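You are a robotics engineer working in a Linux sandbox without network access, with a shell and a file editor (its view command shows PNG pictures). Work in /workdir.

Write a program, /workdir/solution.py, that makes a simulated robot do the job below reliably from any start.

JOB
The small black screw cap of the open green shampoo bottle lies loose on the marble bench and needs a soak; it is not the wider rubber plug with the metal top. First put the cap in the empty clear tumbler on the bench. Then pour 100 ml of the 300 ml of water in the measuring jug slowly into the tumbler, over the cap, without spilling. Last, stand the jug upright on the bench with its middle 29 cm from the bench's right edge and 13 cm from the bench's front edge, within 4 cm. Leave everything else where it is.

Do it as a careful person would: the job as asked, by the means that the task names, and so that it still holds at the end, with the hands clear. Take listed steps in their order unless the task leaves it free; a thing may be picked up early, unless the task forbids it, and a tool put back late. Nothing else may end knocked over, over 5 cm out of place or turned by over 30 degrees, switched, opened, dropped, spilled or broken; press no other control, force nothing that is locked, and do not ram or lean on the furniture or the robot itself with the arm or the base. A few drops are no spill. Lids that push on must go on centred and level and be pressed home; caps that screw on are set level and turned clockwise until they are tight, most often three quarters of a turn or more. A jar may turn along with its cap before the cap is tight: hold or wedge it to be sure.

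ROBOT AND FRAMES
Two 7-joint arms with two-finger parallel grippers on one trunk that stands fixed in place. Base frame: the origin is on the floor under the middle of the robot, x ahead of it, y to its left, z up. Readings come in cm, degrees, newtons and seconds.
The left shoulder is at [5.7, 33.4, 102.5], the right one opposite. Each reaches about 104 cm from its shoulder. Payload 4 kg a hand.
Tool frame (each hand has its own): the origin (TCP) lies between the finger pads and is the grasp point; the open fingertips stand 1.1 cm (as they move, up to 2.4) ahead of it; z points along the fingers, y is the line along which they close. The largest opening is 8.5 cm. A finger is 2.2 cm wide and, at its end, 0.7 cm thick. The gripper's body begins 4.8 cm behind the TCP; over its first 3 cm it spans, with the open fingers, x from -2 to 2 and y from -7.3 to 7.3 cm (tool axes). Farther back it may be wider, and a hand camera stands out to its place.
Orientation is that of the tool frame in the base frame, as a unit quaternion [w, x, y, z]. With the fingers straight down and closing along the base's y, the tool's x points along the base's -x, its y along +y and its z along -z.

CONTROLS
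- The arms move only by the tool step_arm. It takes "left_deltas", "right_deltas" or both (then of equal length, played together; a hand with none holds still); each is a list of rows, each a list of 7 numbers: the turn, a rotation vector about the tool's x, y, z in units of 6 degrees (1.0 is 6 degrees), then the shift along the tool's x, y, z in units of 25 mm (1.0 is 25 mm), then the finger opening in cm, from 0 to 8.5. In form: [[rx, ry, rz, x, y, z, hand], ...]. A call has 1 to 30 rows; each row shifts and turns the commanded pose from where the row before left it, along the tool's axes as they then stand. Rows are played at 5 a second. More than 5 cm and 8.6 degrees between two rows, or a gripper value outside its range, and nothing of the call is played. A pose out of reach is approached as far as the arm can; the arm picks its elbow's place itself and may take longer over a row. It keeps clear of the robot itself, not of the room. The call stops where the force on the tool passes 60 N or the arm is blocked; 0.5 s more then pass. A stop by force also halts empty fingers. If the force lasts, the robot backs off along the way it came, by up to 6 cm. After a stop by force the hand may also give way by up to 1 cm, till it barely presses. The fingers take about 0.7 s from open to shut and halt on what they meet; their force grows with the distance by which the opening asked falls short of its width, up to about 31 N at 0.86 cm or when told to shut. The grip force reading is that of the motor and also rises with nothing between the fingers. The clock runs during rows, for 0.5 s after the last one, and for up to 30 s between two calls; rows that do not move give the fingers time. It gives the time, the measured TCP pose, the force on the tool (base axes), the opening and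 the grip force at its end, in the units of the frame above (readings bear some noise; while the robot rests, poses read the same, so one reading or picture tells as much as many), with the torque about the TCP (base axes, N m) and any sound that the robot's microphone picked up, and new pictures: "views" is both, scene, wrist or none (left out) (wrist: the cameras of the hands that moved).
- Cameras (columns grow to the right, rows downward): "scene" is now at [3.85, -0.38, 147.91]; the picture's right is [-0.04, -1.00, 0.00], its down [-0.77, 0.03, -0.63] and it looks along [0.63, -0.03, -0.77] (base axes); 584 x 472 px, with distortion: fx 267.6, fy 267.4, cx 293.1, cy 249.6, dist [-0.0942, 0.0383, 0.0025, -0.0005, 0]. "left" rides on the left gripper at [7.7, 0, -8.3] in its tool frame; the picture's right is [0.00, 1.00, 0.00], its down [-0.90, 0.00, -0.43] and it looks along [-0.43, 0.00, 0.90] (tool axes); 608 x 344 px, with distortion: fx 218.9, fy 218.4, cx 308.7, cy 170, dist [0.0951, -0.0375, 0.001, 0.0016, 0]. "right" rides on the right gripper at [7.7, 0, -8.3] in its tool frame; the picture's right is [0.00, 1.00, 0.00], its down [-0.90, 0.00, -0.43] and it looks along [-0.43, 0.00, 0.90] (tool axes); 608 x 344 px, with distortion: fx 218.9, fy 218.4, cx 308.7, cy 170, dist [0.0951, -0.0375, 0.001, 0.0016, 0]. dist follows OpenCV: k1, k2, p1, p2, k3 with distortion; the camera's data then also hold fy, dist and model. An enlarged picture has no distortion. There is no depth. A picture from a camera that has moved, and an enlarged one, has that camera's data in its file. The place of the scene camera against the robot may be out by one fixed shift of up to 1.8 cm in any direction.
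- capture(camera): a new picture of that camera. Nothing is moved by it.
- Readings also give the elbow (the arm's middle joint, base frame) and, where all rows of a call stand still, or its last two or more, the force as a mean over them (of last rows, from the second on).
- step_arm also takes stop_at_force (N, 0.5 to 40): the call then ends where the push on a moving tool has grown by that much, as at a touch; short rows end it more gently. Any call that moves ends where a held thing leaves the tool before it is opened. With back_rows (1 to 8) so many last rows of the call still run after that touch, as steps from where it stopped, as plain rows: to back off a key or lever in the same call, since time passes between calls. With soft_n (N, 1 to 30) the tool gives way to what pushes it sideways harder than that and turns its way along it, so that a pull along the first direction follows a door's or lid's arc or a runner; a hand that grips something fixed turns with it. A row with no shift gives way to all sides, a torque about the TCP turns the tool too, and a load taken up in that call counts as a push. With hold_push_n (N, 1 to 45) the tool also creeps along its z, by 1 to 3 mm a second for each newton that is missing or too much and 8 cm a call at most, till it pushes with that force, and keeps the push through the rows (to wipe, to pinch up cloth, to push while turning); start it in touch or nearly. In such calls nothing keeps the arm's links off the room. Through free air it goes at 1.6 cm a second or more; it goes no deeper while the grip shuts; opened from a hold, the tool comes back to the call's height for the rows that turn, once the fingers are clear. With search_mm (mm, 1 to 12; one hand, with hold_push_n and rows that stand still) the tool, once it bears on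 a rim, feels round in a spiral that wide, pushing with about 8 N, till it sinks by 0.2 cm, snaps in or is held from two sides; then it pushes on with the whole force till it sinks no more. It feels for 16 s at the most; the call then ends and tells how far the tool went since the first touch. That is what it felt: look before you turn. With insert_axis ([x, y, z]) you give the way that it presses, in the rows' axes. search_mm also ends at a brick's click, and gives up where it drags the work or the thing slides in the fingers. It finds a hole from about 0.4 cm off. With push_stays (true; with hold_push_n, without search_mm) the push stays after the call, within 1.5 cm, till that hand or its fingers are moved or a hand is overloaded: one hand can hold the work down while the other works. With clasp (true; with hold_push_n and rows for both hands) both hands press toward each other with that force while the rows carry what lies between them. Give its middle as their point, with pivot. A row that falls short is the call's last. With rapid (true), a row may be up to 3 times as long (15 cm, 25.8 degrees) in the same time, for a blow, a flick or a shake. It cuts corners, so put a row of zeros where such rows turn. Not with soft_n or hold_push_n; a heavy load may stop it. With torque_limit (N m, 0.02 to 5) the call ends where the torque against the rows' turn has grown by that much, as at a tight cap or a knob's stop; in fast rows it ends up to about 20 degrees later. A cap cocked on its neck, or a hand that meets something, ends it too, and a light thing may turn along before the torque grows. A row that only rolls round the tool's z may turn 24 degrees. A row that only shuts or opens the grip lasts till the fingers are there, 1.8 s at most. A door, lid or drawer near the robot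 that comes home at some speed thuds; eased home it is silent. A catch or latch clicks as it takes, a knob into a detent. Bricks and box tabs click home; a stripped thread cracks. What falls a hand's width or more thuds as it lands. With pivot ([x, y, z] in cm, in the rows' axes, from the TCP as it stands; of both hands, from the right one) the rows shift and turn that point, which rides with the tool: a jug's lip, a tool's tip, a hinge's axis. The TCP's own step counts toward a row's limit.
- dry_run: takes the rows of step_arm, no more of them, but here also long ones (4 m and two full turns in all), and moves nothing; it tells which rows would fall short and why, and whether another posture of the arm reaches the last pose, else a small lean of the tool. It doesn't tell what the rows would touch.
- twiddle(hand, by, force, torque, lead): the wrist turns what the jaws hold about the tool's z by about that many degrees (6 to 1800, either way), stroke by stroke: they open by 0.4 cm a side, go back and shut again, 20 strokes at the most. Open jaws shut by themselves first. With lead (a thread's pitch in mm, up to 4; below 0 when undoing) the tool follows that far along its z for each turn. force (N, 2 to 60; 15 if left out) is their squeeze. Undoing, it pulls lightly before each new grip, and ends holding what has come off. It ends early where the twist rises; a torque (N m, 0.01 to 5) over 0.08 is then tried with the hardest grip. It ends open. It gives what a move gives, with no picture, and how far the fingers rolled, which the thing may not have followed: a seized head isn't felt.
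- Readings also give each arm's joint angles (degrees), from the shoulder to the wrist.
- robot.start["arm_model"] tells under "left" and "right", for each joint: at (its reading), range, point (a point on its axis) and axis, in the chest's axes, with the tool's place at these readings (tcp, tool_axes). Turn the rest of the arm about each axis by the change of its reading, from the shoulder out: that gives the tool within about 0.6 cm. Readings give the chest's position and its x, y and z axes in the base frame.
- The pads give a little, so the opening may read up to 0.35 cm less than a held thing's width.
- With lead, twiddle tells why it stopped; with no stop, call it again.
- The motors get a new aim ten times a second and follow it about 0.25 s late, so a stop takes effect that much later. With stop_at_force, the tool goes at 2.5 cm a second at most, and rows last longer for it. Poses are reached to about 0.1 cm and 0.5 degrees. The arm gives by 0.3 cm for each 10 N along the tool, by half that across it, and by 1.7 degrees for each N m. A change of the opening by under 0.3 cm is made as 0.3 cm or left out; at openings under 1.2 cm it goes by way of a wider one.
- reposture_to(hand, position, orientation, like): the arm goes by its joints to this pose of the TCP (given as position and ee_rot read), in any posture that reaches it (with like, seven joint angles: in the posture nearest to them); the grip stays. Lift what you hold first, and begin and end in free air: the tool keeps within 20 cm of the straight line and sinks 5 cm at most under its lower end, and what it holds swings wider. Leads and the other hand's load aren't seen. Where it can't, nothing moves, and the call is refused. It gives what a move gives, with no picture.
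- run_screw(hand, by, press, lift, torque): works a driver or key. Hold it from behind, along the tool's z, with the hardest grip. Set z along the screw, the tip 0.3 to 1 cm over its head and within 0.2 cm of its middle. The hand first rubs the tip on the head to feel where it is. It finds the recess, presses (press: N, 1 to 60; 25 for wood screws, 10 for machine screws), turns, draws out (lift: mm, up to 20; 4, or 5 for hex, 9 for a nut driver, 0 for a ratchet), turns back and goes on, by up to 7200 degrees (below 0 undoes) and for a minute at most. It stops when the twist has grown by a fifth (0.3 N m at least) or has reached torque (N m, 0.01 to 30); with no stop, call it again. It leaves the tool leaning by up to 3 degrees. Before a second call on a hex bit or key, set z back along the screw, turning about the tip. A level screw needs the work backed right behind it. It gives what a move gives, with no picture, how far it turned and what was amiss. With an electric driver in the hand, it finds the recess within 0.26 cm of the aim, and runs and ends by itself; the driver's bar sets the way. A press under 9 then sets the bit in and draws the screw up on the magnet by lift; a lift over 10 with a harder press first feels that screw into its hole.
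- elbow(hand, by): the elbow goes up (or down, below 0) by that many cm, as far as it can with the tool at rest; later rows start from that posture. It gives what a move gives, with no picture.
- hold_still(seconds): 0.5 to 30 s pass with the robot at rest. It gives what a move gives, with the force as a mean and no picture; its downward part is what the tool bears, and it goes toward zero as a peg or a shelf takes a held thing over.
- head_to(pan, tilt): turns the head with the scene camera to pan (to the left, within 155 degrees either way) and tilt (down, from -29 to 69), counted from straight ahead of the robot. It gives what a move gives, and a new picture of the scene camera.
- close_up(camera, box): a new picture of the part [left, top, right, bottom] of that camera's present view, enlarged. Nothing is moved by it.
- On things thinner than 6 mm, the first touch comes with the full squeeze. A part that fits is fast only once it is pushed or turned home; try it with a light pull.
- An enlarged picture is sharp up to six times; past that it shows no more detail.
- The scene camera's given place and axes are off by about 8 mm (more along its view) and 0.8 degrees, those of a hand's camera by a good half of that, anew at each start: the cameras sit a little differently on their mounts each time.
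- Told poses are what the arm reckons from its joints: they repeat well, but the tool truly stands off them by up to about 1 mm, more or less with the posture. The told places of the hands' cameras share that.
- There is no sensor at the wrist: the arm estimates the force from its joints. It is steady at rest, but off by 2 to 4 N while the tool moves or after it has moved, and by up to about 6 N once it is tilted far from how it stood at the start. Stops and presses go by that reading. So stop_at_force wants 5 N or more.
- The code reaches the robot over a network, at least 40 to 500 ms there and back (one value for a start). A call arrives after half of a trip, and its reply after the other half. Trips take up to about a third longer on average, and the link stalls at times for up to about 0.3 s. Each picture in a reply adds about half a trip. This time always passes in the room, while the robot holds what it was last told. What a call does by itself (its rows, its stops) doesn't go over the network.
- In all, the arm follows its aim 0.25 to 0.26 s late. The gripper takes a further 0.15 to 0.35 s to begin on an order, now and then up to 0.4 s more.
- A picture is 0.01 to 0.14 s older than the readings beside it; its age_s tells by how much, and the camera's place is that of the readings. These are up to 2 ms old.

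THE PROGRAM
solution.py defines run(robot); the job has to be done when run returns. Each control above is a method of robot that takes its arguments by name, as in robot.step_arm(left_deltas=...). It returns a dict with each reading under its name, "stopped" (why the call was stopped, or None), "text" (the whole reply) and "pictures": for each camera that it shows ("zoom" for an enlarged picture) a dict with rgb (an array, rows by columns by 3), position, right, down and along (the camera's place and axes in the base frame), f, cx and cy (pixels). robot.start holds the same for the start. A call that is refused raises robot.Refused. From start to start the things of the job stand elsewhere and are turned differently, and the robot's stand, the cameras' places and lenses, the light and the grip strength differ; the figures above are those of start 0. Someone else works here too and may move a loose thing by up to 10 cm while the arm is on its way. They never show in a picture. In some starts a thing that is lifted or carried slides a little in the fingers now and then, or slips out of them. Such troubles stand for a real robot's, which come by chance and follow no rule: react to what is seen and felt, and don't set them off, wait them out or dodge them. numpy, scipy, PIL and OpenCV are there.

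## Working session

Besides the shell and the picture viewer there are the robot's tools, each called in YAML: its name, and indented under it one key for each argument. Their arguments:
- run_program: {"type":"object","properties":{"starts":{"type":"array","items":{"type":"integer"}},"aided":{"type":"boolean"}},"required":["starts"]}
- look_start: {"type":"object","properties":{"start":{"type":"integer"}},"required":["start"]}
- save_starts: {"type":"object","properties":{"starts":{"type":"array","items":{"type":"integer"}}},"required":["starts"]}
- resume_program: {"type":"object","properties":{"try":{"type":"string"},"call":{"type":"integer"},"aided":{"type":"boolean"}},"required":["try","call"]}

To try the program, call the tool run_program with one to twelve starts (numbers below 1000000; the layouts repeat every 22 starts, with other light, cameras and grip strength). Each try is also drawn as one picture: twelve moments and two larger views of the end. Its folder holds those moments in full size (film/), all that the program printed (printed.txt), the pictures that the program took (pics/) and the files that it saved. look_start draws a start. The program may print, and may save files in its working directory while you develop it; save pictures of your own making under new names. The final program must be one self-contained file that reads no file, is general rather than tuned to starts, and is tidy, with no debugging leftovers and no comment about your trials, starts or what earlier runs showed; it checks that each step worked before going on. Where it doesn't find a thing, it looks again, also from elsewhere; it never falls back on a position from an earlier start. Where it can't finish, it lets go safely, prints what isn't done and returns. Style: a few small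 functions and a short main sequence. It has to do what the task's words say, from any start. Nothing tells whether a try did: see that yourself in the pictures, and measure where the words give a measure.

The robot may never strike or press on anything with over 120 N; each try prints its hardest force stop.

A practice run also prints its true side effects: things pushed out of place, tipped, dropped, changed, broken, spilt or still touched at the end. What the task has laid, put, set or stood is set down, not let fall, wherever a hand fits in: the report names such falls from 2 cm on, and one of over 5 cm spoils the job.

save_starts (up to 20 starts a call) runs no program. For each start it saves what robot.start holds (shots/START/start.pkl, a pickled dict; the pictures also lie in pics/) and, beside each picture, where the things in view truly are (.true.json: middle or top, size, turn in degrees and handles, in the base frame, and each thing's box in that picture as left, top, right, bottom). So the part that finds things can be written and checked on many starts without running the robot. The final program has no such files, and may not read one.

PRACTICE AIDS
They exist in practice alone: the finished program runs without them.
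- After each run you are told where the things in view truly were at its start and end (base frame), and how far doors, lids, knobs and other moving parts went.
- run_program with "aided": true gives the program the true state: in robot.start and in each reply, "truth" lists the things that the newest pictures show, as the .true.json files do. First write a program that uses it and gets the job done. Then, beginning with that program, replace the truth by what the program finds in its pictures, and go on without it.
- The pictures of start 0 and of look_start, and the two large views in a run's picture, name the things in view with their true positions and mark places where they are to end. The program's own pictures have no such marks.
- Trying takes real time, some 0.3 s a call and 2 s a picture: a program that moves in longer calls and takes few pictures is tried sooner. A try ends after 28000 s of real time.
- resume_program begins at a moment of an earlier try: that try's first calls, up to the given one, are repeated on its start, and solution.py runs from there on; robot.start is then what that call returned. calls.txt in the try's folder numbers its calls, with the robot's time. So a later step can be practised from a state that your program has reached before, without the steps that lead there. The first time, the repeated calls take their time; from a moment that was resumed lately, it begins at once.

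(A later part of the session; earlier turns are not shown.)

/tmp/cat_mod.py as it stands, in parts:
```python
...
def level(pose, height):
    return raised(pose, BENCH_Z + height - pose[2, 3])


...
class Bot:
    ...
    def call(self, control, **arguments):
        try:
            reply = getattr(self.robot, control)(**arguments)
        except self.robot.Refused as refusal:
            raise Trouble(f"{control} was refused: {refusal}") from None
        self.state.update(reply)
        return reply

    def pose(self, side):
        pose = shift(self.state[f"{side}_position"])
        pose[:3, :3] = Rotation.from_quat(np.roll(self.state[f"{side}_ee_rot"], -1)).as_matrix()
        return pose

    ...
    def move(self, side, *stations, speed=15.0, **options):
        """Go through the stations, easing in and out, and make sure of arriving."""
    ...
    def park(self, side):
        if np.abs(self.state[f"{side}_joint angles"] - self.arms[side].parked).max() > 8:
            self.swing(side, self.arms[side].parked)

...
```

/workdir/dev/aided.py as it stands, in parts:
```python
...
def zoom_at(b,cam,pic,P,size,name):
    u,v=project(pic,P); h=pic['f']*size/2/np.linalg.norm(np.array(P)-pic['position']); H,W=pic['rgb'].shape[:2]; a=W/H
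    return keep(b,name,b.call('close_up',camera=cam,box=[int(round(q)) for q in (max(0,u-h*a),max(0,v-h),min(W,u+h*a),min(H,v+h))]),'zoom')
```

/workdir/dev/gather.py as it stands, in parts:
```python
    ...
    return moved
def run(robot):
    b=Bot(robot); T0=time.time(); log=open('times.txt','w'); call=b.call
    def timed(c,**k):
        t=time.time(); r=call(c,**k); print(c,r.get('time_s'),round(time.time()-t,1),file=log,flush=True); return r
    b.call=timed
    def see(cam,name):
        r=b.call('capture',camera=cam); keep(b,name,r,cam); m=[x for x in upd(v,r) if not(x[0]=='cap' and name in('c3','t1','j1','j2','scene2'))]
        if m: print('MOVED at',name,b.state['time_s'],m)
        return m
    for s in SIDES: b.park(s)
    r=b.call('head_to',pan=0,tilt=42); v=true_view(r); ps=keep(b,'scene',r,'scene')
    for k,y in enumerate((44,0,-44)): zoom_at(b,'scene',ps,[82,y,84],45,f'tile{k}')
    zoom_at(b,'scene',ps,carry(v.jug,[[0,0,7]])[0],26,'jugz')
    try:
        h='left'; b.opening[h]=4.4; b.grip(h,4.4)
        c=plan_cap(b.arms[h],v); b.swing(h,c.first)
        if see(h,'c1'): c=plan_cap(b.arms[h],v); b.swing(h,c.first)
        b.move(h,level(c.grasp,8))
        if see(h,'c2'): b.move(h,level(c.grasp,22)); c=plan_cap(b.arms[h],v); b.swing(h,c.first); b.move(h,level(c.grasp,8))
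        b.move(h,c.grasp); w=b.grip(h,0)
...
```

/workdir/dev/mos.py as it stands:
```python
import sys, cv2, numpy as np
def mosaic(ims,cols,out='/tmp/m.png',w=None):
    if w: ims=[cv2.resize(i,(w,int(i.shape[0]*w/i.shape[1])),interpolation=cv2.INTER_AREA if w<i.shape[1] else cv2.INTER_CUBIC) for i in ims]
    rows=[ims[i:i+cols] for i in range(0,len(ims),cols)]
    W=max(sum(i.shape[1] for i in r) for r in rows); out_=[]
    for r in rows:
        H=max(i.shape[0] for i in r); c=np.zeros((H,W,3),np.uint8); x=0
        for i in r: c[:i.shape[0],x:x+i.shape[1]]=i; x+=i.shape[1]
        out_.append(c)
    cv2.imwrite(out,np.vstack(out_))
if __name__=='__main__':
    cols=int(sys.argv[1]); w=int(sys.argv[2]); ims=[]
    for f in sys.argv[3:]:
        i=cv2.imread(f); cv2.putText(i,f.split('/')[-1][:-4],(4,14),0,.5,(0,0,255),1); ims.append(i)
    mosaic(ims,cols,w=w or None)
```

run_program:
  starts: [110,111,112,113]
  aided: true

```text
start 110: the program ran to its end; ended at 51 s after 28 calls; force stops 0; side effects: none; picture: runs/014_start110/film.png
truly, at the start (base frame, cm): lid middle [72.0, 24.0, 80.8], turned -90.0 degrees; tumbler middle [66.2, 5.6, 84.6], turned 119.0 degrees; measuring jug middle [72.5, -20.8, 87.3], turned 158.0 degrees; front strip top [72.8, -2.7, 80.0], turned -90.0 degrees; shampoo miniature middle [62.3, 38.1, 82.7], turned 40.0 degrees
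truly, at the end (base frame, cm): lid middle [66.4, 5.7, 82.0], turned -105.0 degrees; tumbler middle [66.2, 5.6, 84.6], turned 119.0 degrees; measuring jug middle [72.5, -20.8, 87.3], turned 158.0 degrees; front strip top [72.8, -2.7, 80.0], turned -90.0 degrees; empty soap box middle [88.7, -32.5, 80.8], turned -87.0 degrees; bathroom door middle [27.5, 82.1, 100.4], turned to 0.0 degrees (shut 0.0, open 88.0); shower cap box middle [95.5, -31.5, 80.8], turned -94.0 degrees; nail brush middle [94.5, -7.0, 81.7], turned -96.0 degrees; glass cloth middle [99.5, -19.7, 81.1], its own corners [[93.4, -13.6, 80.3], [93.0, -14.6, 80.8], [91.6, -15.5, 81.1], [93.7, -13.5, 81.8]], 28% lying open; door knob middle [57.4, 81.5, 98.5], turned to -0.0 degrees (shut 0.0, open 60.0); soap wrapper middle [98.4, -36.9, 80.7], its own corners [[95.5, -34.4, 80.0], [95.4, -39.3, 80.0], [101.4, -39.4, 80.0], [101.5, -34.5, 80.0]], 70% lying open; basin plug middle [94.0, 1.5, 81.3], turned -90.0 degrees; toilet roll on the holder middle [72.3, -47.0, 60.4], turned -90.0 degrees; soap box flap middle [103.2, -28.8, 80.8], turned to 0.0 degrees (shut 0.0, open 88.0); soap box middle [103.5, -31.5, 80.8], turned -84.0 degrees; lid middle [104.0, -38.0, 84.9], turned -90.0 degrees
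truly, parts that move: bathroom door turns from 0 (shut) to 88 (open) degrees: 0 at the start, 0 to 0 on the way, 0 at the end; door knob turns from 0 (shut) to 60 (open) degrees: -0 at the start, -0 to -0 on the way, -0 at the end; spray trigger turns from 0 (shut) to 20 (open) degrees: -0 at the start, -0 to -0 on the way, -0 at the end; empty soap box flap turns from 0 (shut) to 88 (open) degrees: 62 at the start, 62 to 62 on the way, 62 at the end; soap box flap turns from 0 (shut) to 88 (open) degrees: 0 at the start, 0 to 0 on the way, 0 at the end
right real 80 11:07:01

start 111: the program ran to its end; ended at 59 s after 28 calls; force stops 0; side effects: none; picture: runs/014_start111/film.png
truly, at the start (base frame, cm): lid middle [72.0, 24.0, 80.8], turned -90.0 degrees; tumbler middle [75.2, 13.0, 84.6], turned 171.0 degrees; measuring jug middle [70.4, -3.2, 87.3], turned -32.0 degrees; shampoo miniature middle [65.1, 30.6, 82.7], turned -101.0 degrees
truly, at the end (base frame, cm): lid middle [77.1, 11.8, 82.2], turned -129.0 degrees; tumbler middle [75.2, 13.0, 84.6], turned 171.0 degrees; measuring jug middle [70.4, -3.2, 87.3], turned -32.0 degrees; front strip top [72.8, -2.8, 80.0], turned -90.0 degrees; nail brush middle [94.5, -7.0, 81.7], turned -96.0 degrees; empty soap box middle [88.7, -32.5, 80.8], turned -87.0 degrees; basin plug middle [94.0, 1.5, 81.3], turned -90.0 degrees; glass cloth middle [99.5, -19.7, 81.1], its own corners [[93.4, -13.6, 80.3], [93.0, -14.7, 80.8], [91.6, -15.6, 81.1], [93.7, -13.5, 81.8]], 28% lying open; shower cap box flap middle [95.7, -28.8, 80.8], turned to 0.0 degrees (shut 0.0, open 88.0); shower cap box middle [95.5, -31.5, 80.8], turned -94.0 degrees; bathroom door middle [27.5, 82.1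, 100.4], turned to 0.0 degrees (shut 0.0, open 88.0); sponge middle [103.0, -5.5, 81.6]; toilet cloth middle [92.3, 10.9, 81.2], its own corners [[87.6, 16.6, 80.3], [87.1, 15.7, 80.8], [85.5, 14.9, 81.0], [87.4, 16.6, 82.0]], 28% lying open; soap box flap middle [103.2, -28.9, 80.8], turned to 0.0 degrees (shut 0.0, open 88.0); soap wrapper middle [98.4, -36.9, 80.7], its own corners [[95.5, -34.5, 80.0], [95.4, -39.3, 80.0], [101.4, -39.5, 80.0], [101.5, -34.6, 80.0]], 70% lying open; soap box middle [103.5, -31.5, 80.8], turned -84.0 degrees
truly, parts that move: bathroom door turns from 0 (shut) to 88 (open) degrees: 0 at the start, 0 to 0 on the way, 0 at the end; door knob turns from 0 (shut) to 60 (open) degrees: -0 at the start, -0 to -0 on the way, -0 at the end; spray trigger turns from 0 (shut) to 20 (open) degrees: -0 at the start, -0 to -0 on the way, -0 at the end; empty soap box flap turns from 0 (shut) to 88 (open) degrees: 62 at the start, 62 to 62 on the way, 62 at the end; soap box flap turns from 0 (shut) to 88 (open) degrees: 0 at the start, 0 to 0 on the way, 0 at the end; shower cap box flap turns from 0 (shut) to 88 (open) degrees: 0 at the start, 0 to 0 on the way, 0 at the end
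right real 91 11:07:13

start 112: the program ran to its end; ended at 62 s after 28 calls; force stops 0; side effects: none; picture: runs/014_start112/film.png
truly, at the start (base frame, cm): lid middle [77.0, 29.0, 80.8], turned -90.0 degrees; tumbler middle [69.9, 11.7, 84.6], turned -95.0 degrees; measuring jug middle [89.0, -10.2, 87.3], turned -94.0 degrees; front strip top [77.8, 2.2, 80.0], turned -90.0 degrees
truly, at the end (base frame, cm): lid middle [68.5, 12.2, 82.2], turned -102.0 degrees; tumbler middle [69.9, 11.7, 84.6], turned -95.0 degrees; measuring jug middle [89.0, -10.2, 87.3], turned -94.0 degrees; front strip top [77.8, 2.2, 80.0], turned -90.0 degrees; empty soap box flap middle [93.5, -24.2, 80.4], turned to 62.0 degrees (shut 0.0, open 88.0); empty soap box middle [93.7, -27.5, 80.8], turned -87.0 degrees; shower cap box flap middle [100.7, -23.8, 80.8], turned to 0.0 degrees (shut 0.0, open 88.0); shower cap box middle [100.5, -26.5, 80.8], turned -94.0 degrees; glass cloth middle [104.5, -14.7, 81.1], its own corners [[98.4, -8.6, 80.3], [98.0, -9.7, 80.8], [96.6, -10.6, 81.1], [98.7, -8.5, 81.8]], 28% lying open; nail brush middle [99.5, -2.0, 81.7], turned -96.0 degrees; soap wrapper middle [103.4, -32.0, 80.7], its own corners [[100.5, -29.5, 80.0], [100.4, -34.3, 80.0], [106.4, -34.5, 80.0], [106.5, -29.6, 80.0]], 70% lying open; soap box flap middle [108.2, -23.9, 80.8], turned to 0.0 degrees (shut 0.0, open 88.0); soap box middle [108.5, -26.5, 80.8], turned -84.0 degrees; basin plug middle [99.0, 6.5, 81.3], turned -90.0 degrees; lid middle [109.0, -33.0, 84.9], turned -90.0 degrees; sponge middle [108.0, -0.5, 81.6]
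truly, parts that move: bathroom door turns from 0 (shut) to 88 (open) degrees: 0 at the start, 0 to 0 on the way, 0 at the end; spray trigger turns from 0 (shut) to 20 (open) degrees: -0 at the start, -0 to -0 on the way, -0 at the end; empty soap box flap turns from 0 (shut) to 88 (open) degrees: 62 at the start, 62 to 62 on the way, 62 at the end; shower cap box flap turns from 0 (shut) to 88 (open) degrees: 0 at the start, 0 to 0 on the way, 0 at the end; soap box flap turns from 0 (shut) to 88 (open) degrees: 0 at the start, 0 to 0 on the way, 0 at the end
right real 94 11:07:15

start 113: the program ran to its end; ended at 59 s after 28 calls; force stops 0; side effects: none; picture: runs/014_start113/film.png
truly, at the start (base frame, cm): lid middle [77.0, 34.0, 80.8], turned -90.0 degrees; tumbler middle [69.5, 8.5, 84.6], turned 56.0 degrees; measuring jug middle [74.3, -8.8, 87.3], turned 69.0 degrees; front strip top [77.8, 7.3, 80.0], turned -90.0 degrees; bathroom door middle [32.5, 92.1, 100.4], turned to 0.0 degrees (shut 0.0, open 88.0)
truly, at the end (base frame, cm): tumbler middle [69.5, 8.5, 84.6], turned 56.0 degrees; measuring jug middle [74.3, -8.8, 87.3], turned 69.0 degrees; nail brush middle [99.5, 3.0, 81.7], turned -96.0 degrees; basin plug middle [99.0, 11.5, 81.3], turned -90.0 degrees; empty soap box flap middle [93.5, -19.2, 80.4], turned to 62.0 degrees (shut 0.0, open 88.0); empty soap box middle [93.7, -22.5, 80.8], turned -87.0 degrees; toilet cloth middle [97.3, 20.9, 81.2], its own corners [[92.6, 26.7, 80.3], [92.1, 25.7, 80.8], [90.5, 24.9, 81.0], [92.4, 26.6, 82.0]], 28% lying open; glass cloth middle [104.5, -9.7, 81.1], its own corners [[98.4, -3.6, 80.3], [98.0, -4.6, 80.8], [96.6, -5.5, 81.1], [98.7, -3.5, 81.8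]], 28% lying open; shower cap box flap middle [100.7, -18.8, 80.8], turned to 0.0 degrees (shut 0.0, open 88.0); sponge middle [108.0, 4.5, 81.6]; shower cap box middle [100.5, -21.5, 80.8], turned -94.0 degrees; soap box flap middle [108.2, -18.8, 80.8], turned to 0.0 degrees (shut 0.0, open 88.0); soap wrapper middle [103.4, -26.9, 80.7], its own corners [[100.5, -24.4, 80.0], [100.4, -29.3, 80.0], [106.4, -29.4, 80.0], [106.5, -24.5, 80.0]], 70% lying open
truly, parts that move: bathroom door turns from 0 (shut) to 88 (open) degrees: 0 at the start, 0 to 0 on the way, 0 at the end; spray trigger turns from 0 (shut) to 20 (open) degrees: -0 at the start, -0 to -0 on the way, -0 at the end; shower cap box flap turns from 0 (shut) to 88 (open) degrees: 0 at the start, 0 to 0 on the way, 0 at the end; empty soap box flap turns from 0 (shut) to 88 (open) degrees: 62 at the start, 62 to 62 on the way, 62 at the end; soap box flap turns from 0 (shut) to 88 (open) degrees: 0 at the start, 0 to 0 on the way, 0 at the end
left real 96 11:07:17
```

```bash
cd /workdir; d=runs/014_start111; python3 dev/mos.py 3 584 $d/{tile0,tile1,tile2,c1,c2,t1,j1,j2,jugz2}.png; awk '{a[$1]+=$3;n[$1]++} END{for(k in a)print k,n[k],a[k]}' $d/times.txt
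```

```text
head_to 1 3.2
reposture_to 5 36.2
step_arm 10 30.1
capture 6 10.8
close_up 6 8.7
```

View /tmp/m.png

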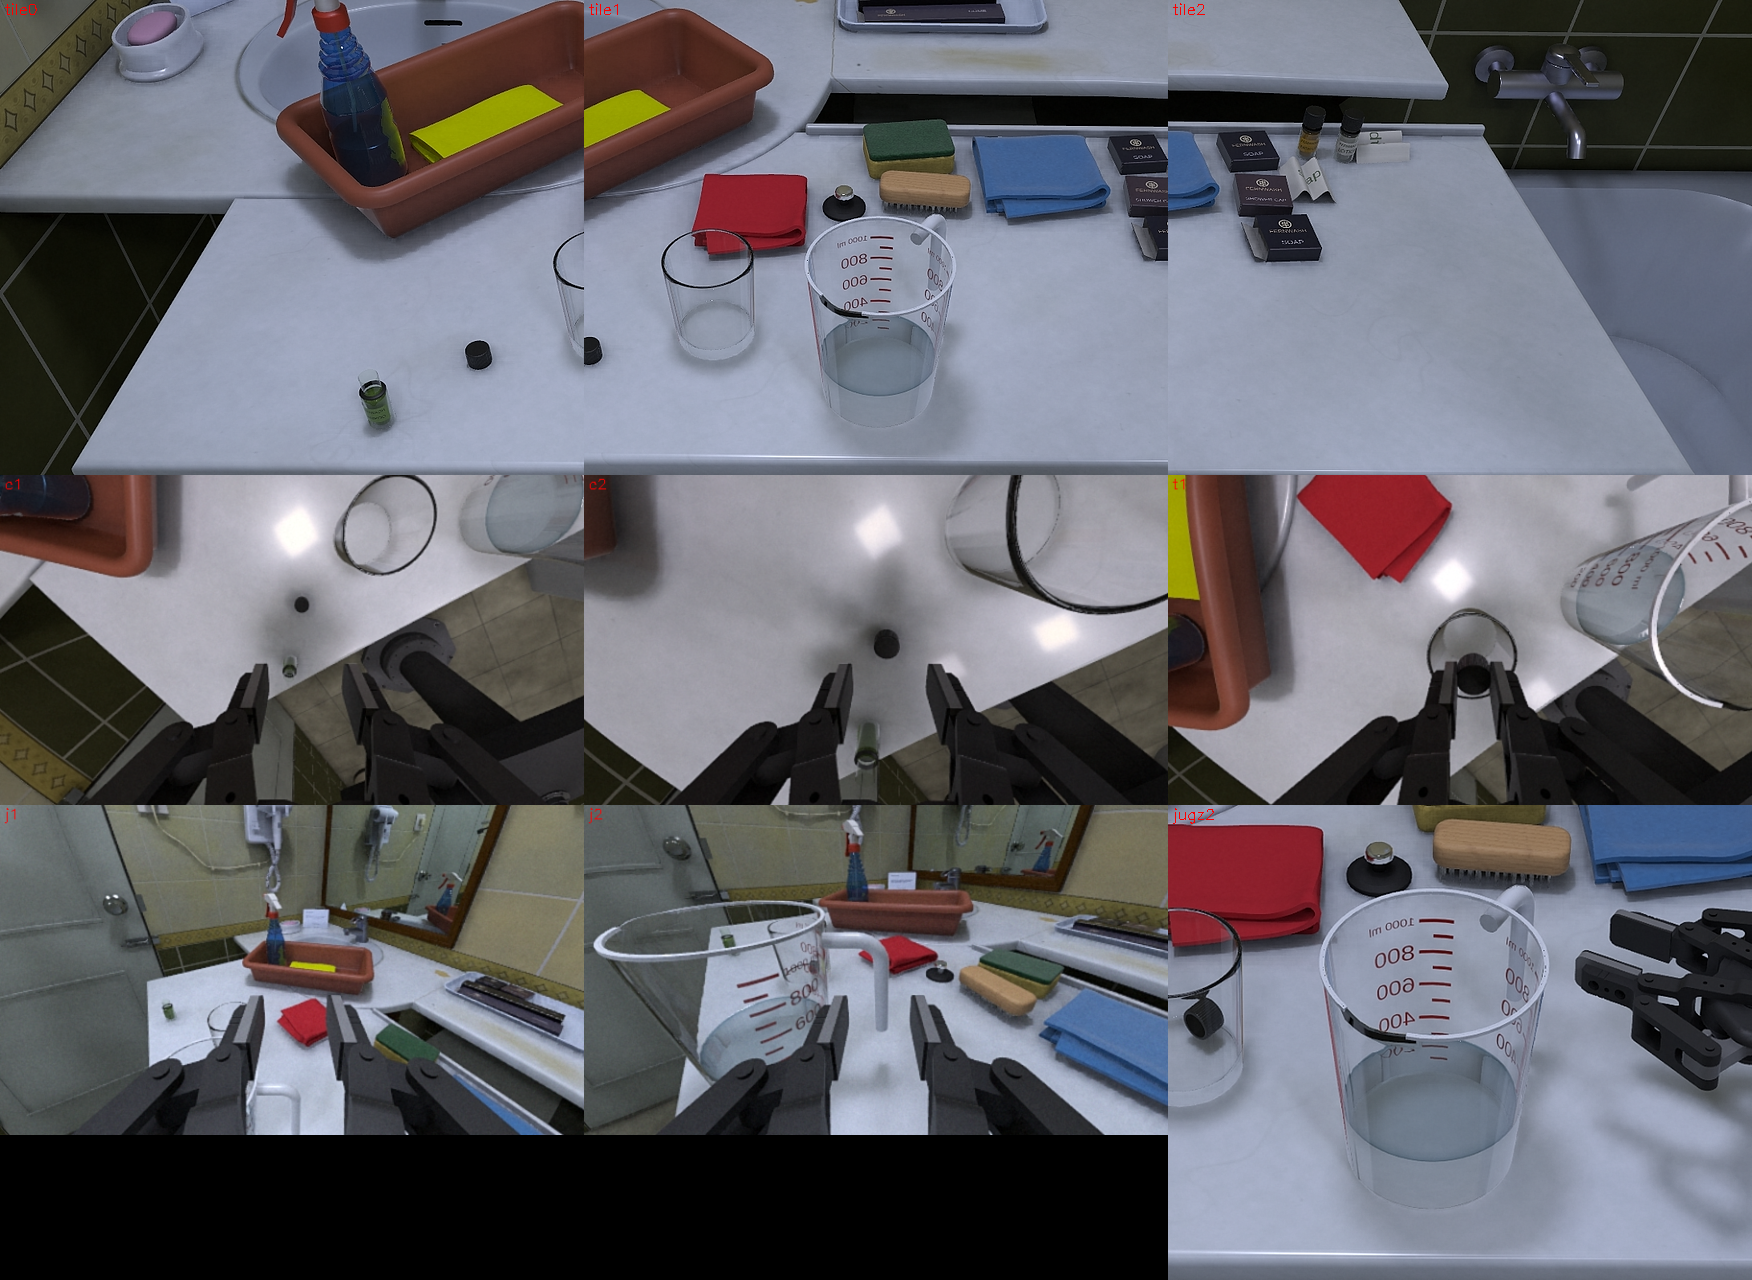

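```bash
cd /workdir; python3 - <<'E'
p='dev/gather.py'; s=open(p).read()
s=s.replace("enumerate((44,0,-44)): zoom_at(b,'scene',ps,[82,y,84],45,","enumerate((42,0,-42)): zoom_at(b,'scene',ps,[78,y,81],46,")
s=s.replace("def run(robot):\n    b=Bot(robot);","def run(robot):\n    b=Bot(robot)\n    try: work(b)\n    except Trouble as e: print('TROUBLE',e)\n    for s in SIDES:\n        if b.pose(s)[2,3]<105: b.move(s,level(b.pose(s),28),speed=22)\n        b.park(s)\n    b.call('head_to',pan=150,tilt=-20)\ndef work(b):\n   ")
open(p,'w').write(s)
E
sed -n 18,32p dev/gather.py
```

```text
def run(robot):
    b=Bot(robot)
    try: work(b)
    except Trouble as e: print('TROUBLE',e)
    for s in SIDES:
        if b.pose(s)[2,3]<105: b.move(s,level(b.pose(s),28),speed=22)
        b.park(s)
    b.call('head_to',pan=150,tilt=-20)
def work(b):
    T0=time.time(); log=open('times.txt','w'); call=b.call
    def timed(c,**k):
        t=time.time(); r=call(c,**k); print(c,r.get('time_s'),round(time.time()-t,1),file=log,flush=True); return r
    b.call=timed
    def see(cam,name):
        r=b.call('capture',camera=cam); keep(b,name,r,cam); m=[x for x in upd(v,r) if not(x[0]=='cap' and name in('c3','t1','j1','j2','scene2'))]
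```

run_program:
  starts: [114,115,116,117,118,119,120,121,122,123,124,125]
  aided: true

```text
start 114: the program ran to its end; ended at 71 s after 31 calls; force stops 0; side effects: none; picture: runs/015_start114/film.png
truly, at the start (base frame, cm): lid middle [72.0, 24.0, 80.8], turned -90.0 degrees; tumbler middle [72.2, 10.8, 84.6], turned 113.0 degrees; measuring jug middle [66.6, -9.1, 87.3], turned 69.0 degrees; front strip top [72.8, -2.8, 80.0], turned -90.0 degrees
truly, at the end (base frame, cm): tumbler middle [72.2, 10.8, 84.6], turned 113.0 degrees; measuring jug middle [66.6, -9.1, 87.3], turned 69.0 degrees; front strip top [72.8, -2.8, 80.0], turned -90.0 degrees; bathroom door middle [27.5, 82.1, 100.4], turned to 0.0 degrees (shut 0.0, open 88.0)
truly, parts that move: bathroom door turns from 0 (shut) to 88 (open) degrees: 0 at the start, 0 to 0 on the way, 0 at the end; door knob turns from 0 (shut) to 60 (open) degrees: -0 at the start, -0 to -0 on the way, -0 at the end; spray trigger turns from 0 (shut) to 20 (open) degrees: -0 at the start, -0 to -0 on the way, -0 at the end; empty soap box flap turns from 0 (shut) to 88 (open) degrees: 62 at the start, 62 to 62 on the way, 62 at the end
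left real 93 11:10:16

start 115: the program ran to its end; ended at 69 s after 31 calls; force stops 0; side effects: none; picture: runs/015_start115/film.png
truly, at the start (base frame, cm): lid middle [72.0, 34.0, 80.8], turned -90.0 degrees; tumbler middle [68.6, 17.8, 84.6], turned 6.0 degrees; measuring jug middle [79.6, -7.2, 87.3], turned -56.0 degrees; front strip top [72.8, 7.2, 80.0], turned -90.0 degrees
truly, at the end (base frame, cm): lid middle [68.9, 17.8, 82.0], turned -105.0 degrees; tumbler middle [68.6, 17.8, 84.6], turned 6.0 degrees; measuring jug middle [79.6, -7.2, 87.3], turned -56.0 degrees; front strip top [72.8, 7.2, 80.0], turned -90.0 degrees; bathroom door middle [27.5, 92.1, 100.4], turned to 0.0 degrees (shut 0.0, open 88.0)
truly, parts that move: bathroom door turns from 0 (shut) to 88 (open) degrees: 0 at the start, 0 to 0 on the way, 0 at the end; spray trigger turns from 0 (shut) to 20 (open) degrees: -0 at the start, -0 to -0 on the way, -0 at the end; empty soap box flap turns from 0 (shut) to 88 (open) degrees: 62 at the start, 62 to 62 on the way, 62 at the end; shower cap box flap turns from 0 (shut) to 88 (open) degrees: 0 at the start, 0 to 0 on the way, 0 at the end; soap box flap turns from 0 (shut) to 88 (open) degrees: 0 at the start, 0 to 0 on the way, 0 at the end
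right real 95 11:11:34

start 116: the program ran to its end; ended at 77 s after 31 calls; force stops 0; side effects: none; picture: runs/015_start116/film.png
truly, at the start (base frame, cm): lid middle [72.0, 24.0, 80.8], turned -90.0 degrees; tumbler middle [65.7, 2.9, 84.6], turned 132.0 degrees; measuring jug middle [76.9, -16.6, 87.3], turned -120.0 degrees; front strip top [72.8, -2.8, 80.0], turned -90.0 degrees
truly, at the end (base frame, cm): lid middle [65.9, 3.0, 82.0], turned -108.0 degrees; tumbler middle [65.7, 2.9, 84.6], turned 132.0 degrees; measuring jug middle [76.9, -16.6, 87.3], turned -120.0 degrees; front strip top [72.8, -2.8, 80.0], turned -90.0 degrees; bathroom door middle [27.5, 82.1, 100.4], turned to 0.0 degrees (shut 0.0, open 88.0)
truly, parts that move: bathroom door turns from 0 (shut) to 88 (open) degrees: 0 at the start, 0 to 0 on the way, 0 at the end; door knob turns from 0 (shut) to 60 (open) degrees: -0 at the start, -0 to -0 on the way, -0 at the end; spray trigger turns from 0 (shut) to 20 (open) degrees: -0 at the start, -0 to -0 on the way, -0 at the end; empty soap box flap turns from 0 (shut) to 88 (open) degrees: 62 at the start, 62 to 62 on the way, 62 at the end; shower cap box flap turns from 0 (shut) to 88 (open) degrees: 0 at the start, 0 to 0 on the way, 0 at the end; soap box flap turns from 0 (shut) to 88 (open) degrees: 0 at the start, 0 to 0 on the way, 0 at the end
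right real 103 11:10:23

start 117: the program ran to its end; ended at 78 s after 31 calls; force stops 0; side effects: none; picture: runs/015_start117/film.png
truly, at the start (base frame, cm): lid middle [82.0, 24.0, 80.8], turned -90.0 degrees; tumbler middle [78.6, 11.8, 84.6], turned -61.0 degrees; measuring jug middle [78.0, -15.4, 87.3], turned -103.0 degrees; front strip top [82.8, -2.8, 80.0], turned -90.0 degrees; bathroom door middle [37.5, 82.1, 100.4], turned to 0.0 degrees (shut 0.0, open 88.0)
truly, at the end (base frame, cm): lid middle [79.6, 10.8, 82.0], turned -100.0 degrees; tumbler middle [78.6, 11.8, 84.6], turned -61.0 degrees; measuring jug middle [78.0, -15.4, 87.3], turned -103.0 degrees; front strip top [82.8, -2.8, 80.0], turned -90.0 degrees; bathroom door middle [37.5, 82.1, 100.4], turned to 0.0 degrees (shut 0.0, open 88.0)
truly, parts that move: bathroom door turns from 0 (shut) to 88 (open) degrees: 0 at the start, 0 to 0 on the way, 0 at the end; spray trigger turns from 0 (shut) to 20 (open) degrees: -0 at the start, -0 to -0 on the way, -0 at the end; empty soap box flap turns from 0 (shut) to 88 (open) degrees: 62 at the start, 62 to 62 on the way, 62 at the end; shower cap box flap turns from 0 (shut) to 88 (open) degrees: 0 at the start, 0 to 0 on the way, 0 at the end
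right real 106 11:11:47

start 118: the program ran to its end; ended at 71 s after 31 calls; force stops 0; side effects: none; picture: runs/015_start118/film.png
truly, at the start (base frame, cm): lid middle [77.0, 29.0, 80.8], turned -90.0 degrees; tumbler middle [73.1, 6.5, 84.6], turned -161.0 degrees; measuring jug middle [77.6, -14.4, 87.3], turned -164.0 degrees; front strip top [77.8, 2.2, 80.0], turned -90.0 degrees; bathroom door middle [32.5, 87.1, 100.4], turned to 0.0 degrees (shut 0.0, open 88.0); door knob middle [62.4, 86.5, 98.5], turned to -0.0 degrees (shut 0.0, open 60.0)
truly, at the end (base frame, cm): tumbler middle [73.1, 6.5, 84.6], turned -161.0 degrees; measuring jug middle [77.6, -14.4, 87.3], turned -164.0 degrees; front strip top [77.8, 2.2, 80.0], turned -90.0 degrees; bathroom door middle [32.5, 87.1, 100.4], turned to 0.0 degrees (shut 0.0, open 88.0)
truly, parts that move: bathroom door turns from 0 (shut) to 88 (open) degrees: 0 at the start, 0 to 0 on the way, 0 at the end; door knob turns from 0 (shut) to 60 (open) degrees: -0 at the start, -0 to -0 on the way, -0 at the end; spray trigger turns from 0 (shut) to 20 (open) degrees: -0 at the start, -0 to -0 on the way, -0 at the end; empty soap box flap turns from 0 (shut) to 88 (open) degrees: 62 at the start, 62 to 62 on the way, 62 at the end; shower cap box flap turns from 0 (shut) to 88 (open) degrees: 0 at the start, 0 to 0 on the way, 0 at the end; soap box flap turns from 0 (shut) to 88 (open) degrees: 0 at the start, 0 to 0 on the way, 0 at the end
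left real 92 11:11:31

start 119: the program ran to its end; ended at 69 s after 31 calls; force stops 0; side effects: none; picture: runs/015_start119/film.png
truly, at the start (base frame, cm): lid middle [77.0, 34.0, 80.8], turned -90.0 degrees; tumbler middle [75.9, 21.1, 84.6], turned 4.0 degrees; measuring jug middle [82.6, -3.6, 87.3], turned 152.0 degrees; front strip top [77.8, 7.2, 80.0], turned -90.0 degrees
truly, at the end (base frame, cm): lid middle [74.5, 19.9, 82.2], turned 56.0 degrees; tumbler middle [75.9, 21.1, 84.6], turned 4.0 degrees; measuring jug middle [82.6, -3.6, 87.3], turned 152.0 degrees; front strip top [77.8, 7.2, 80.0], turned -90.0 degrees; bathroom door middle [32.5, 92.1, 100.4], turned to 0.0 degrees (shut 0.0, open 88.0)
truly, parts that move: bathroom door turns from 0 (shut) to 88 (open) degrees: 0 at the start, 0 to 0 on the way, 0 at the end; spray trigger turns from 0 (shut) to 20 (open) degrees: -0 at the start, -0 to -0 on the way, -0 at the end; empty soap box flap turns from 0 (shut) to 88 (open) degrees: 62 at the start, 62 to 62 on the way, 62 at the end; shower cap box flap turns from 0 (shut) to 88 (open) degrees: 0 at the start, 0 to 0 on the way, 0 at the end; soap box flap turns from 0 (shut) to 88 (open) degrees: 0 at the start, 0 to 0 on the way, 0 at the end
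trouble the left hand did not arrive: stopped in row 4 (left hand): the held thing left the tool; the commanded pose is now the measured one 35.9 [76.26 20.96 91.1 ]
MOVED at lost 35.9 [('cap', array([77., 34.]), [74.5, 19.9, 82.2])]
right real 102 11:11:41

start 120: the program ran to its end; ended at 72 s after 31 calls; force stops 0; side effects: none; picture: runs/015_start120/film.png
truly, at the start (base frame, cm): lid middle [77.0, 29.0, 80.8], turned -90.0 degrees; tumbler middle [82.0, 18.7, 84.6], turned -158.0 degrees; measuring jug middle [70.6, -0.6, 87.3], turned -90.0 degrees; front strip top [77.8, 2.2, 80.0], turned -90.0 degrees; bathroom door middle [32.5, 87.1, 100.4], turned to 0.0 degrees (shut 0.0, open 88.0)
truly, at the end (base frame, cm): lid middle [83.3, 18.4, 82.0], turned -96.0 degrees; tumbler middle [82.0, 18.7, 84.6], turned -158.0 degrees; measuring jug middle [70.6, -0.6, 87.3], turned -90.0 degrees; front strip top [77.8, 2.2, 80.0], turned -90.0 degrees; bathroom door middle [32.5, 87.1, 100.4], turned to 0.0 degrees (shut 0.0, open 88.0)
truly, parts that move: bathroom door turns from 0 (shut) to 88 (open) degrees: 0 at the start, 0 to 0 on the way, 0 at the end; spray trigger turns from 0 (shut) to 20 (open) degrees: -0 at the start, -0 to -0 on the way, -0 at the end; empty soap box flap turns from 0 (shut) to 88 (open) degrees: 62 at the start, 62 to 62 on the way, 62 at the end; shower cap box flap turns from 0 (shut) to 88 (open) degrees: 0 at the start, 0 to 0 on the way, 0 at the end
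right real 101 11:11:02

start 121: the program ran to its end; ended at 70 s after 31 calls; force stops 0; side effects: none; picture: runs/015_start121/film.png
truly, at the start (base frame, cm): lid middle [82.0, 29.0, 80.8], turned -90.0 degrees; tumbler middle [82.1, 17.5, 84.6], turned 6.0 degrees; measuring jug middle [90.4, -6.0, 87.3], turned 102.0 degrees; front strip top [82.8, 2.2, 80.0], turned -90.0 degrees; bathroom door middle [37.5, 87.1, 100.4], turned to 0.0 degrees (shut 0.0, open 88.0)
truly, at the end (base frame, cm): tumbler middle [82.1, 17.5, 84.6], turned 6.0 degrees; measuring jug middle [90.4, -6.0, 87.3], turned 102.0 degrees; front strip top [82.8, 2.2, 80.0], turned -90.0 degrees; bathroom door middle [37.5, 87.1, 100.4], turned to 0.0 degrees (shut 0.0, open 88.0)
truly, parts that move: bathroom door turns from 0 (shut) to 88 (open) degrees: 0 at the start, 0 to 0 on the way, 0 at the end; spray trigger turns from 0 (shut) to 20 (open) degrees: -0 at the start, -0 to -0 on the way, -0 at the end; empty soap box flap turns from 0 (shut) to 88 (open) degrees: 62 at the start, 62 to 62 on the way, 62 at the end; shower cap box flap turns from 0 (shut) to 88 (open) degrees: 0 at the start, 0 to 0 on the way, 0 at the end; soap box flap turns from 0 (shut) to 88 (open) degrees: 0 at the start, 0 to 0 on the way, 0 at the end
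left real 95 11:10:58

start 122: the program ran to its end; ended at 68 s after 31 calls; force stops 0; side effects: none; picture: runs/015_start122/film.png
truly, at the start (base frame, cm): lid middle [72.0, 29.0, 80.8], turned -90.0 degrees; tumbler middle [65.2, 13.8, 84.6], turned -143.0 degrees; measuring jug middle [74.3, -5.0, 87.3], turned -147.0 degrees; front strip top [72.8, 2.2, 80.0], turned -90.0 degrees; bathroom door middle [27.5, 87.1, 100.4], turned to 0.0 degrees (shut 0.0, open 88.0); door knob middle [57.4, 86.5, 98.5], turned to -0.0 degrees (shut 0.0, open 60.0)
truly, at the end (base frame, cm): tumbler middle [65.2, 13.8, 84.6], turned -143.0 degrees; measuring jug middle [74.3, -5.0, 87.3], turned -147.0 degrees; front strip top [72.8, 2.2, 80.0], turned -90.0 degrees; bathroom door middle [27.5, 87.1, 100.4], turned to 0.0 degrees (shut 0.0, open 88.0)
truly, parts that move: bathroom door turns from 0 (shut) to 88 (open) degrees: 0 at the start, 0 to 0 on the way, 0 at the end; door knob turns from 0 (shut) to 60 (open) degrees: -0 at the start, -0 to -0 on the way, -0 at the end; spray trigger turns from 0 (shut) to 20 (open) degrees: -0 at the start, -0 to -0 on the way, -0 at the end; empty soap box flap turns from 0 (shut) to 88 (open) degrees: 62 at the start, 62 to 62 on the way, 62 at the end; shower cap box flap turns from 0 (shut) to 88 (open) degrees: 0 at the start, 0 to 0 on the way, 0 at the end
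left real 92 11:10:20

start 123: the program ran to its end; ended at 69 s after 31 calls; force stops 0; side effects: none; picture: runs/015_start123/film.png
truly, at the start (base frame, cm): lid middle [72.0, 29.0, 80.8], turned -90.0 degrees; tumbler middle [72.1, 18.8, 84.6], turned 44.0 degrees; measuring jug middle [76.6, -9.8, 87.3], turned 45.0 degrees; front strip top [72.8, 2.3, 80.0], turned -90.0 degrees
truly, at the end (base frame, cm): tumbler middle [72.1, 18.8, 84.6], turned 44.0 degrees; measuring jug middle [76.6, -9.8, 87.3], turned 45.0 degrees; front strip top [72.8, 2.3, 80.0], turned -90.0 degrees; bathroom door middle [27.5, 87.1, 100.4], turned to 0.0 degrees (shut 0.0, open 88.0)
truly, parts that move: bathroom door turns from 0 (shut) to 88 (open) degrees: 0 at the start, 0 to 0 on the way, 0 at the end; door knob turns from 0 (shut) to 60 (open) degrees: -0 at the start, -0 to -0 on the way, -0 at the end; spray trigger turns from 0 (shut) to 20 (open) degrees: -0 at the start, -0 to -0 on the way, -0 at the end; empty soap box flap turns from 0 (shut) to 88 (open) degrees: 62 at the start, 62 to 62 on the way, 62 at the end; shower cap box flap turns from 0 (shut) to 88 (open) degrees: 0 at the start, 0 to 0 on the way, 0 at the end; soap box flap turns from 0 (shut) to 88 (open) degrees: 0 at the start, 0 to 0 on the way, 0 at the end
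left real 93 11:10:14

start 124: the program ran to its end; ended at 75 s after 31 calls; force stops 0; side effects: none; picture: runs/015_start124/film.png
truly, at the start (base frame, cm): lid middle [77.0, 34.0, 80.8], turned -90.0 degrees; tumbler middle [79.5, 22.6, 84.6], turned -129.0 degrees; measuring jug middle [77.7, -7.7, 87.3], turned 75.0 degrees; front strip top [77.8, 7.2, 80.0], turned -90.0 degrees
truly, at the end (base frame, cm): tumbler middle [79.5, 22.6, 84.6], turned -129.0 degrees; measuring jug middle [77.7, -7.7, 87.3], turned 75.0 degrees; front strip top [77.8, 7.2, 80.0], turned -90.0 degrees; bathroom door middle [32.5, 92.1, 100.4], turned to 0.0 degrees (shut 0.0, open 88.0)
truly, parts that move: bathroom door turns from 0 (shut) to 88 (open) degrees: 0 at the start, 0 to 0 on the way, 0 at the end; spray trigger turns from 0 (shut) to 20 (open) degrees: -0 at the start, -0 to -0 on the way, -0 at the end; empty soap box flap turns from 0 (shut) to 88 (open) degrees: 62 at the start, 62 to 62 on the way, 62 at the end; shower cap box flap turns from 0 (shut) to 88 (open) degrees: 0 at the start, 0 to 0 on the way, 0 at the end; soap box flap turns from 0 (shut) to 88 (open) degrees: 0 at the start, 0 to 0 on the way, 0 at the end
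left real 102 11:10:57

start 125: the program ran to its end; ended at 67 s after 31 calls; force stops 0; side effects: none; picture: runs/015_start125/film.png
truly, at the start (base frame, cm): lid middle [77.0, 34.0, 80.8], turned -90.0 degrees; tumbler middle [74.8, 44.3, 84.6], turned 37.0 degrees; measuring jug middle [83.5, -7.2, 87.3], turned -161.0 degrees; front strip top [77.8, 7.2, 80.0], turned -90.0 degrees
truly, at the end (base frame, cm): tumbler middle [74.8, 44.3, 84.6], turned 37.0 degrees; measuring jug middle [83.5, -7.2, 87.3], turned -161.0 degrees; front strip top [77.8, 7.2, 80.0], turned -90.0 degrees; bathroom door middle [32.5, 92.1, 100.4], turned to 0.0 degrees (shut 0.0, open 88.0)
truly, parts that move: bathroom door turns from 0 (shut) to 88 (open) degrees: 0 at the start, 0 to 0 on the way, 0 at the end; spray trigger turns from 0 (shut) to 20 (open) degrees: -0 at the start, -0 to -0 on the way, -0 at the end; empty soap box flap turns from 0 (shut) to 88 (open) degrees: 62 at the start, 62 to 62 on the way, 62 at the end; shower cap box flap turns from 0 (shut) to 88 (open) degrees: 0 at the start, 0 to 0 on the way, 0 at the end; soap box flap turns from 0 (shut) to 88 (open) degrees: 0 at the start, 0 to 0 on the way, 0 at the end
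left real 91 11:10:56
```

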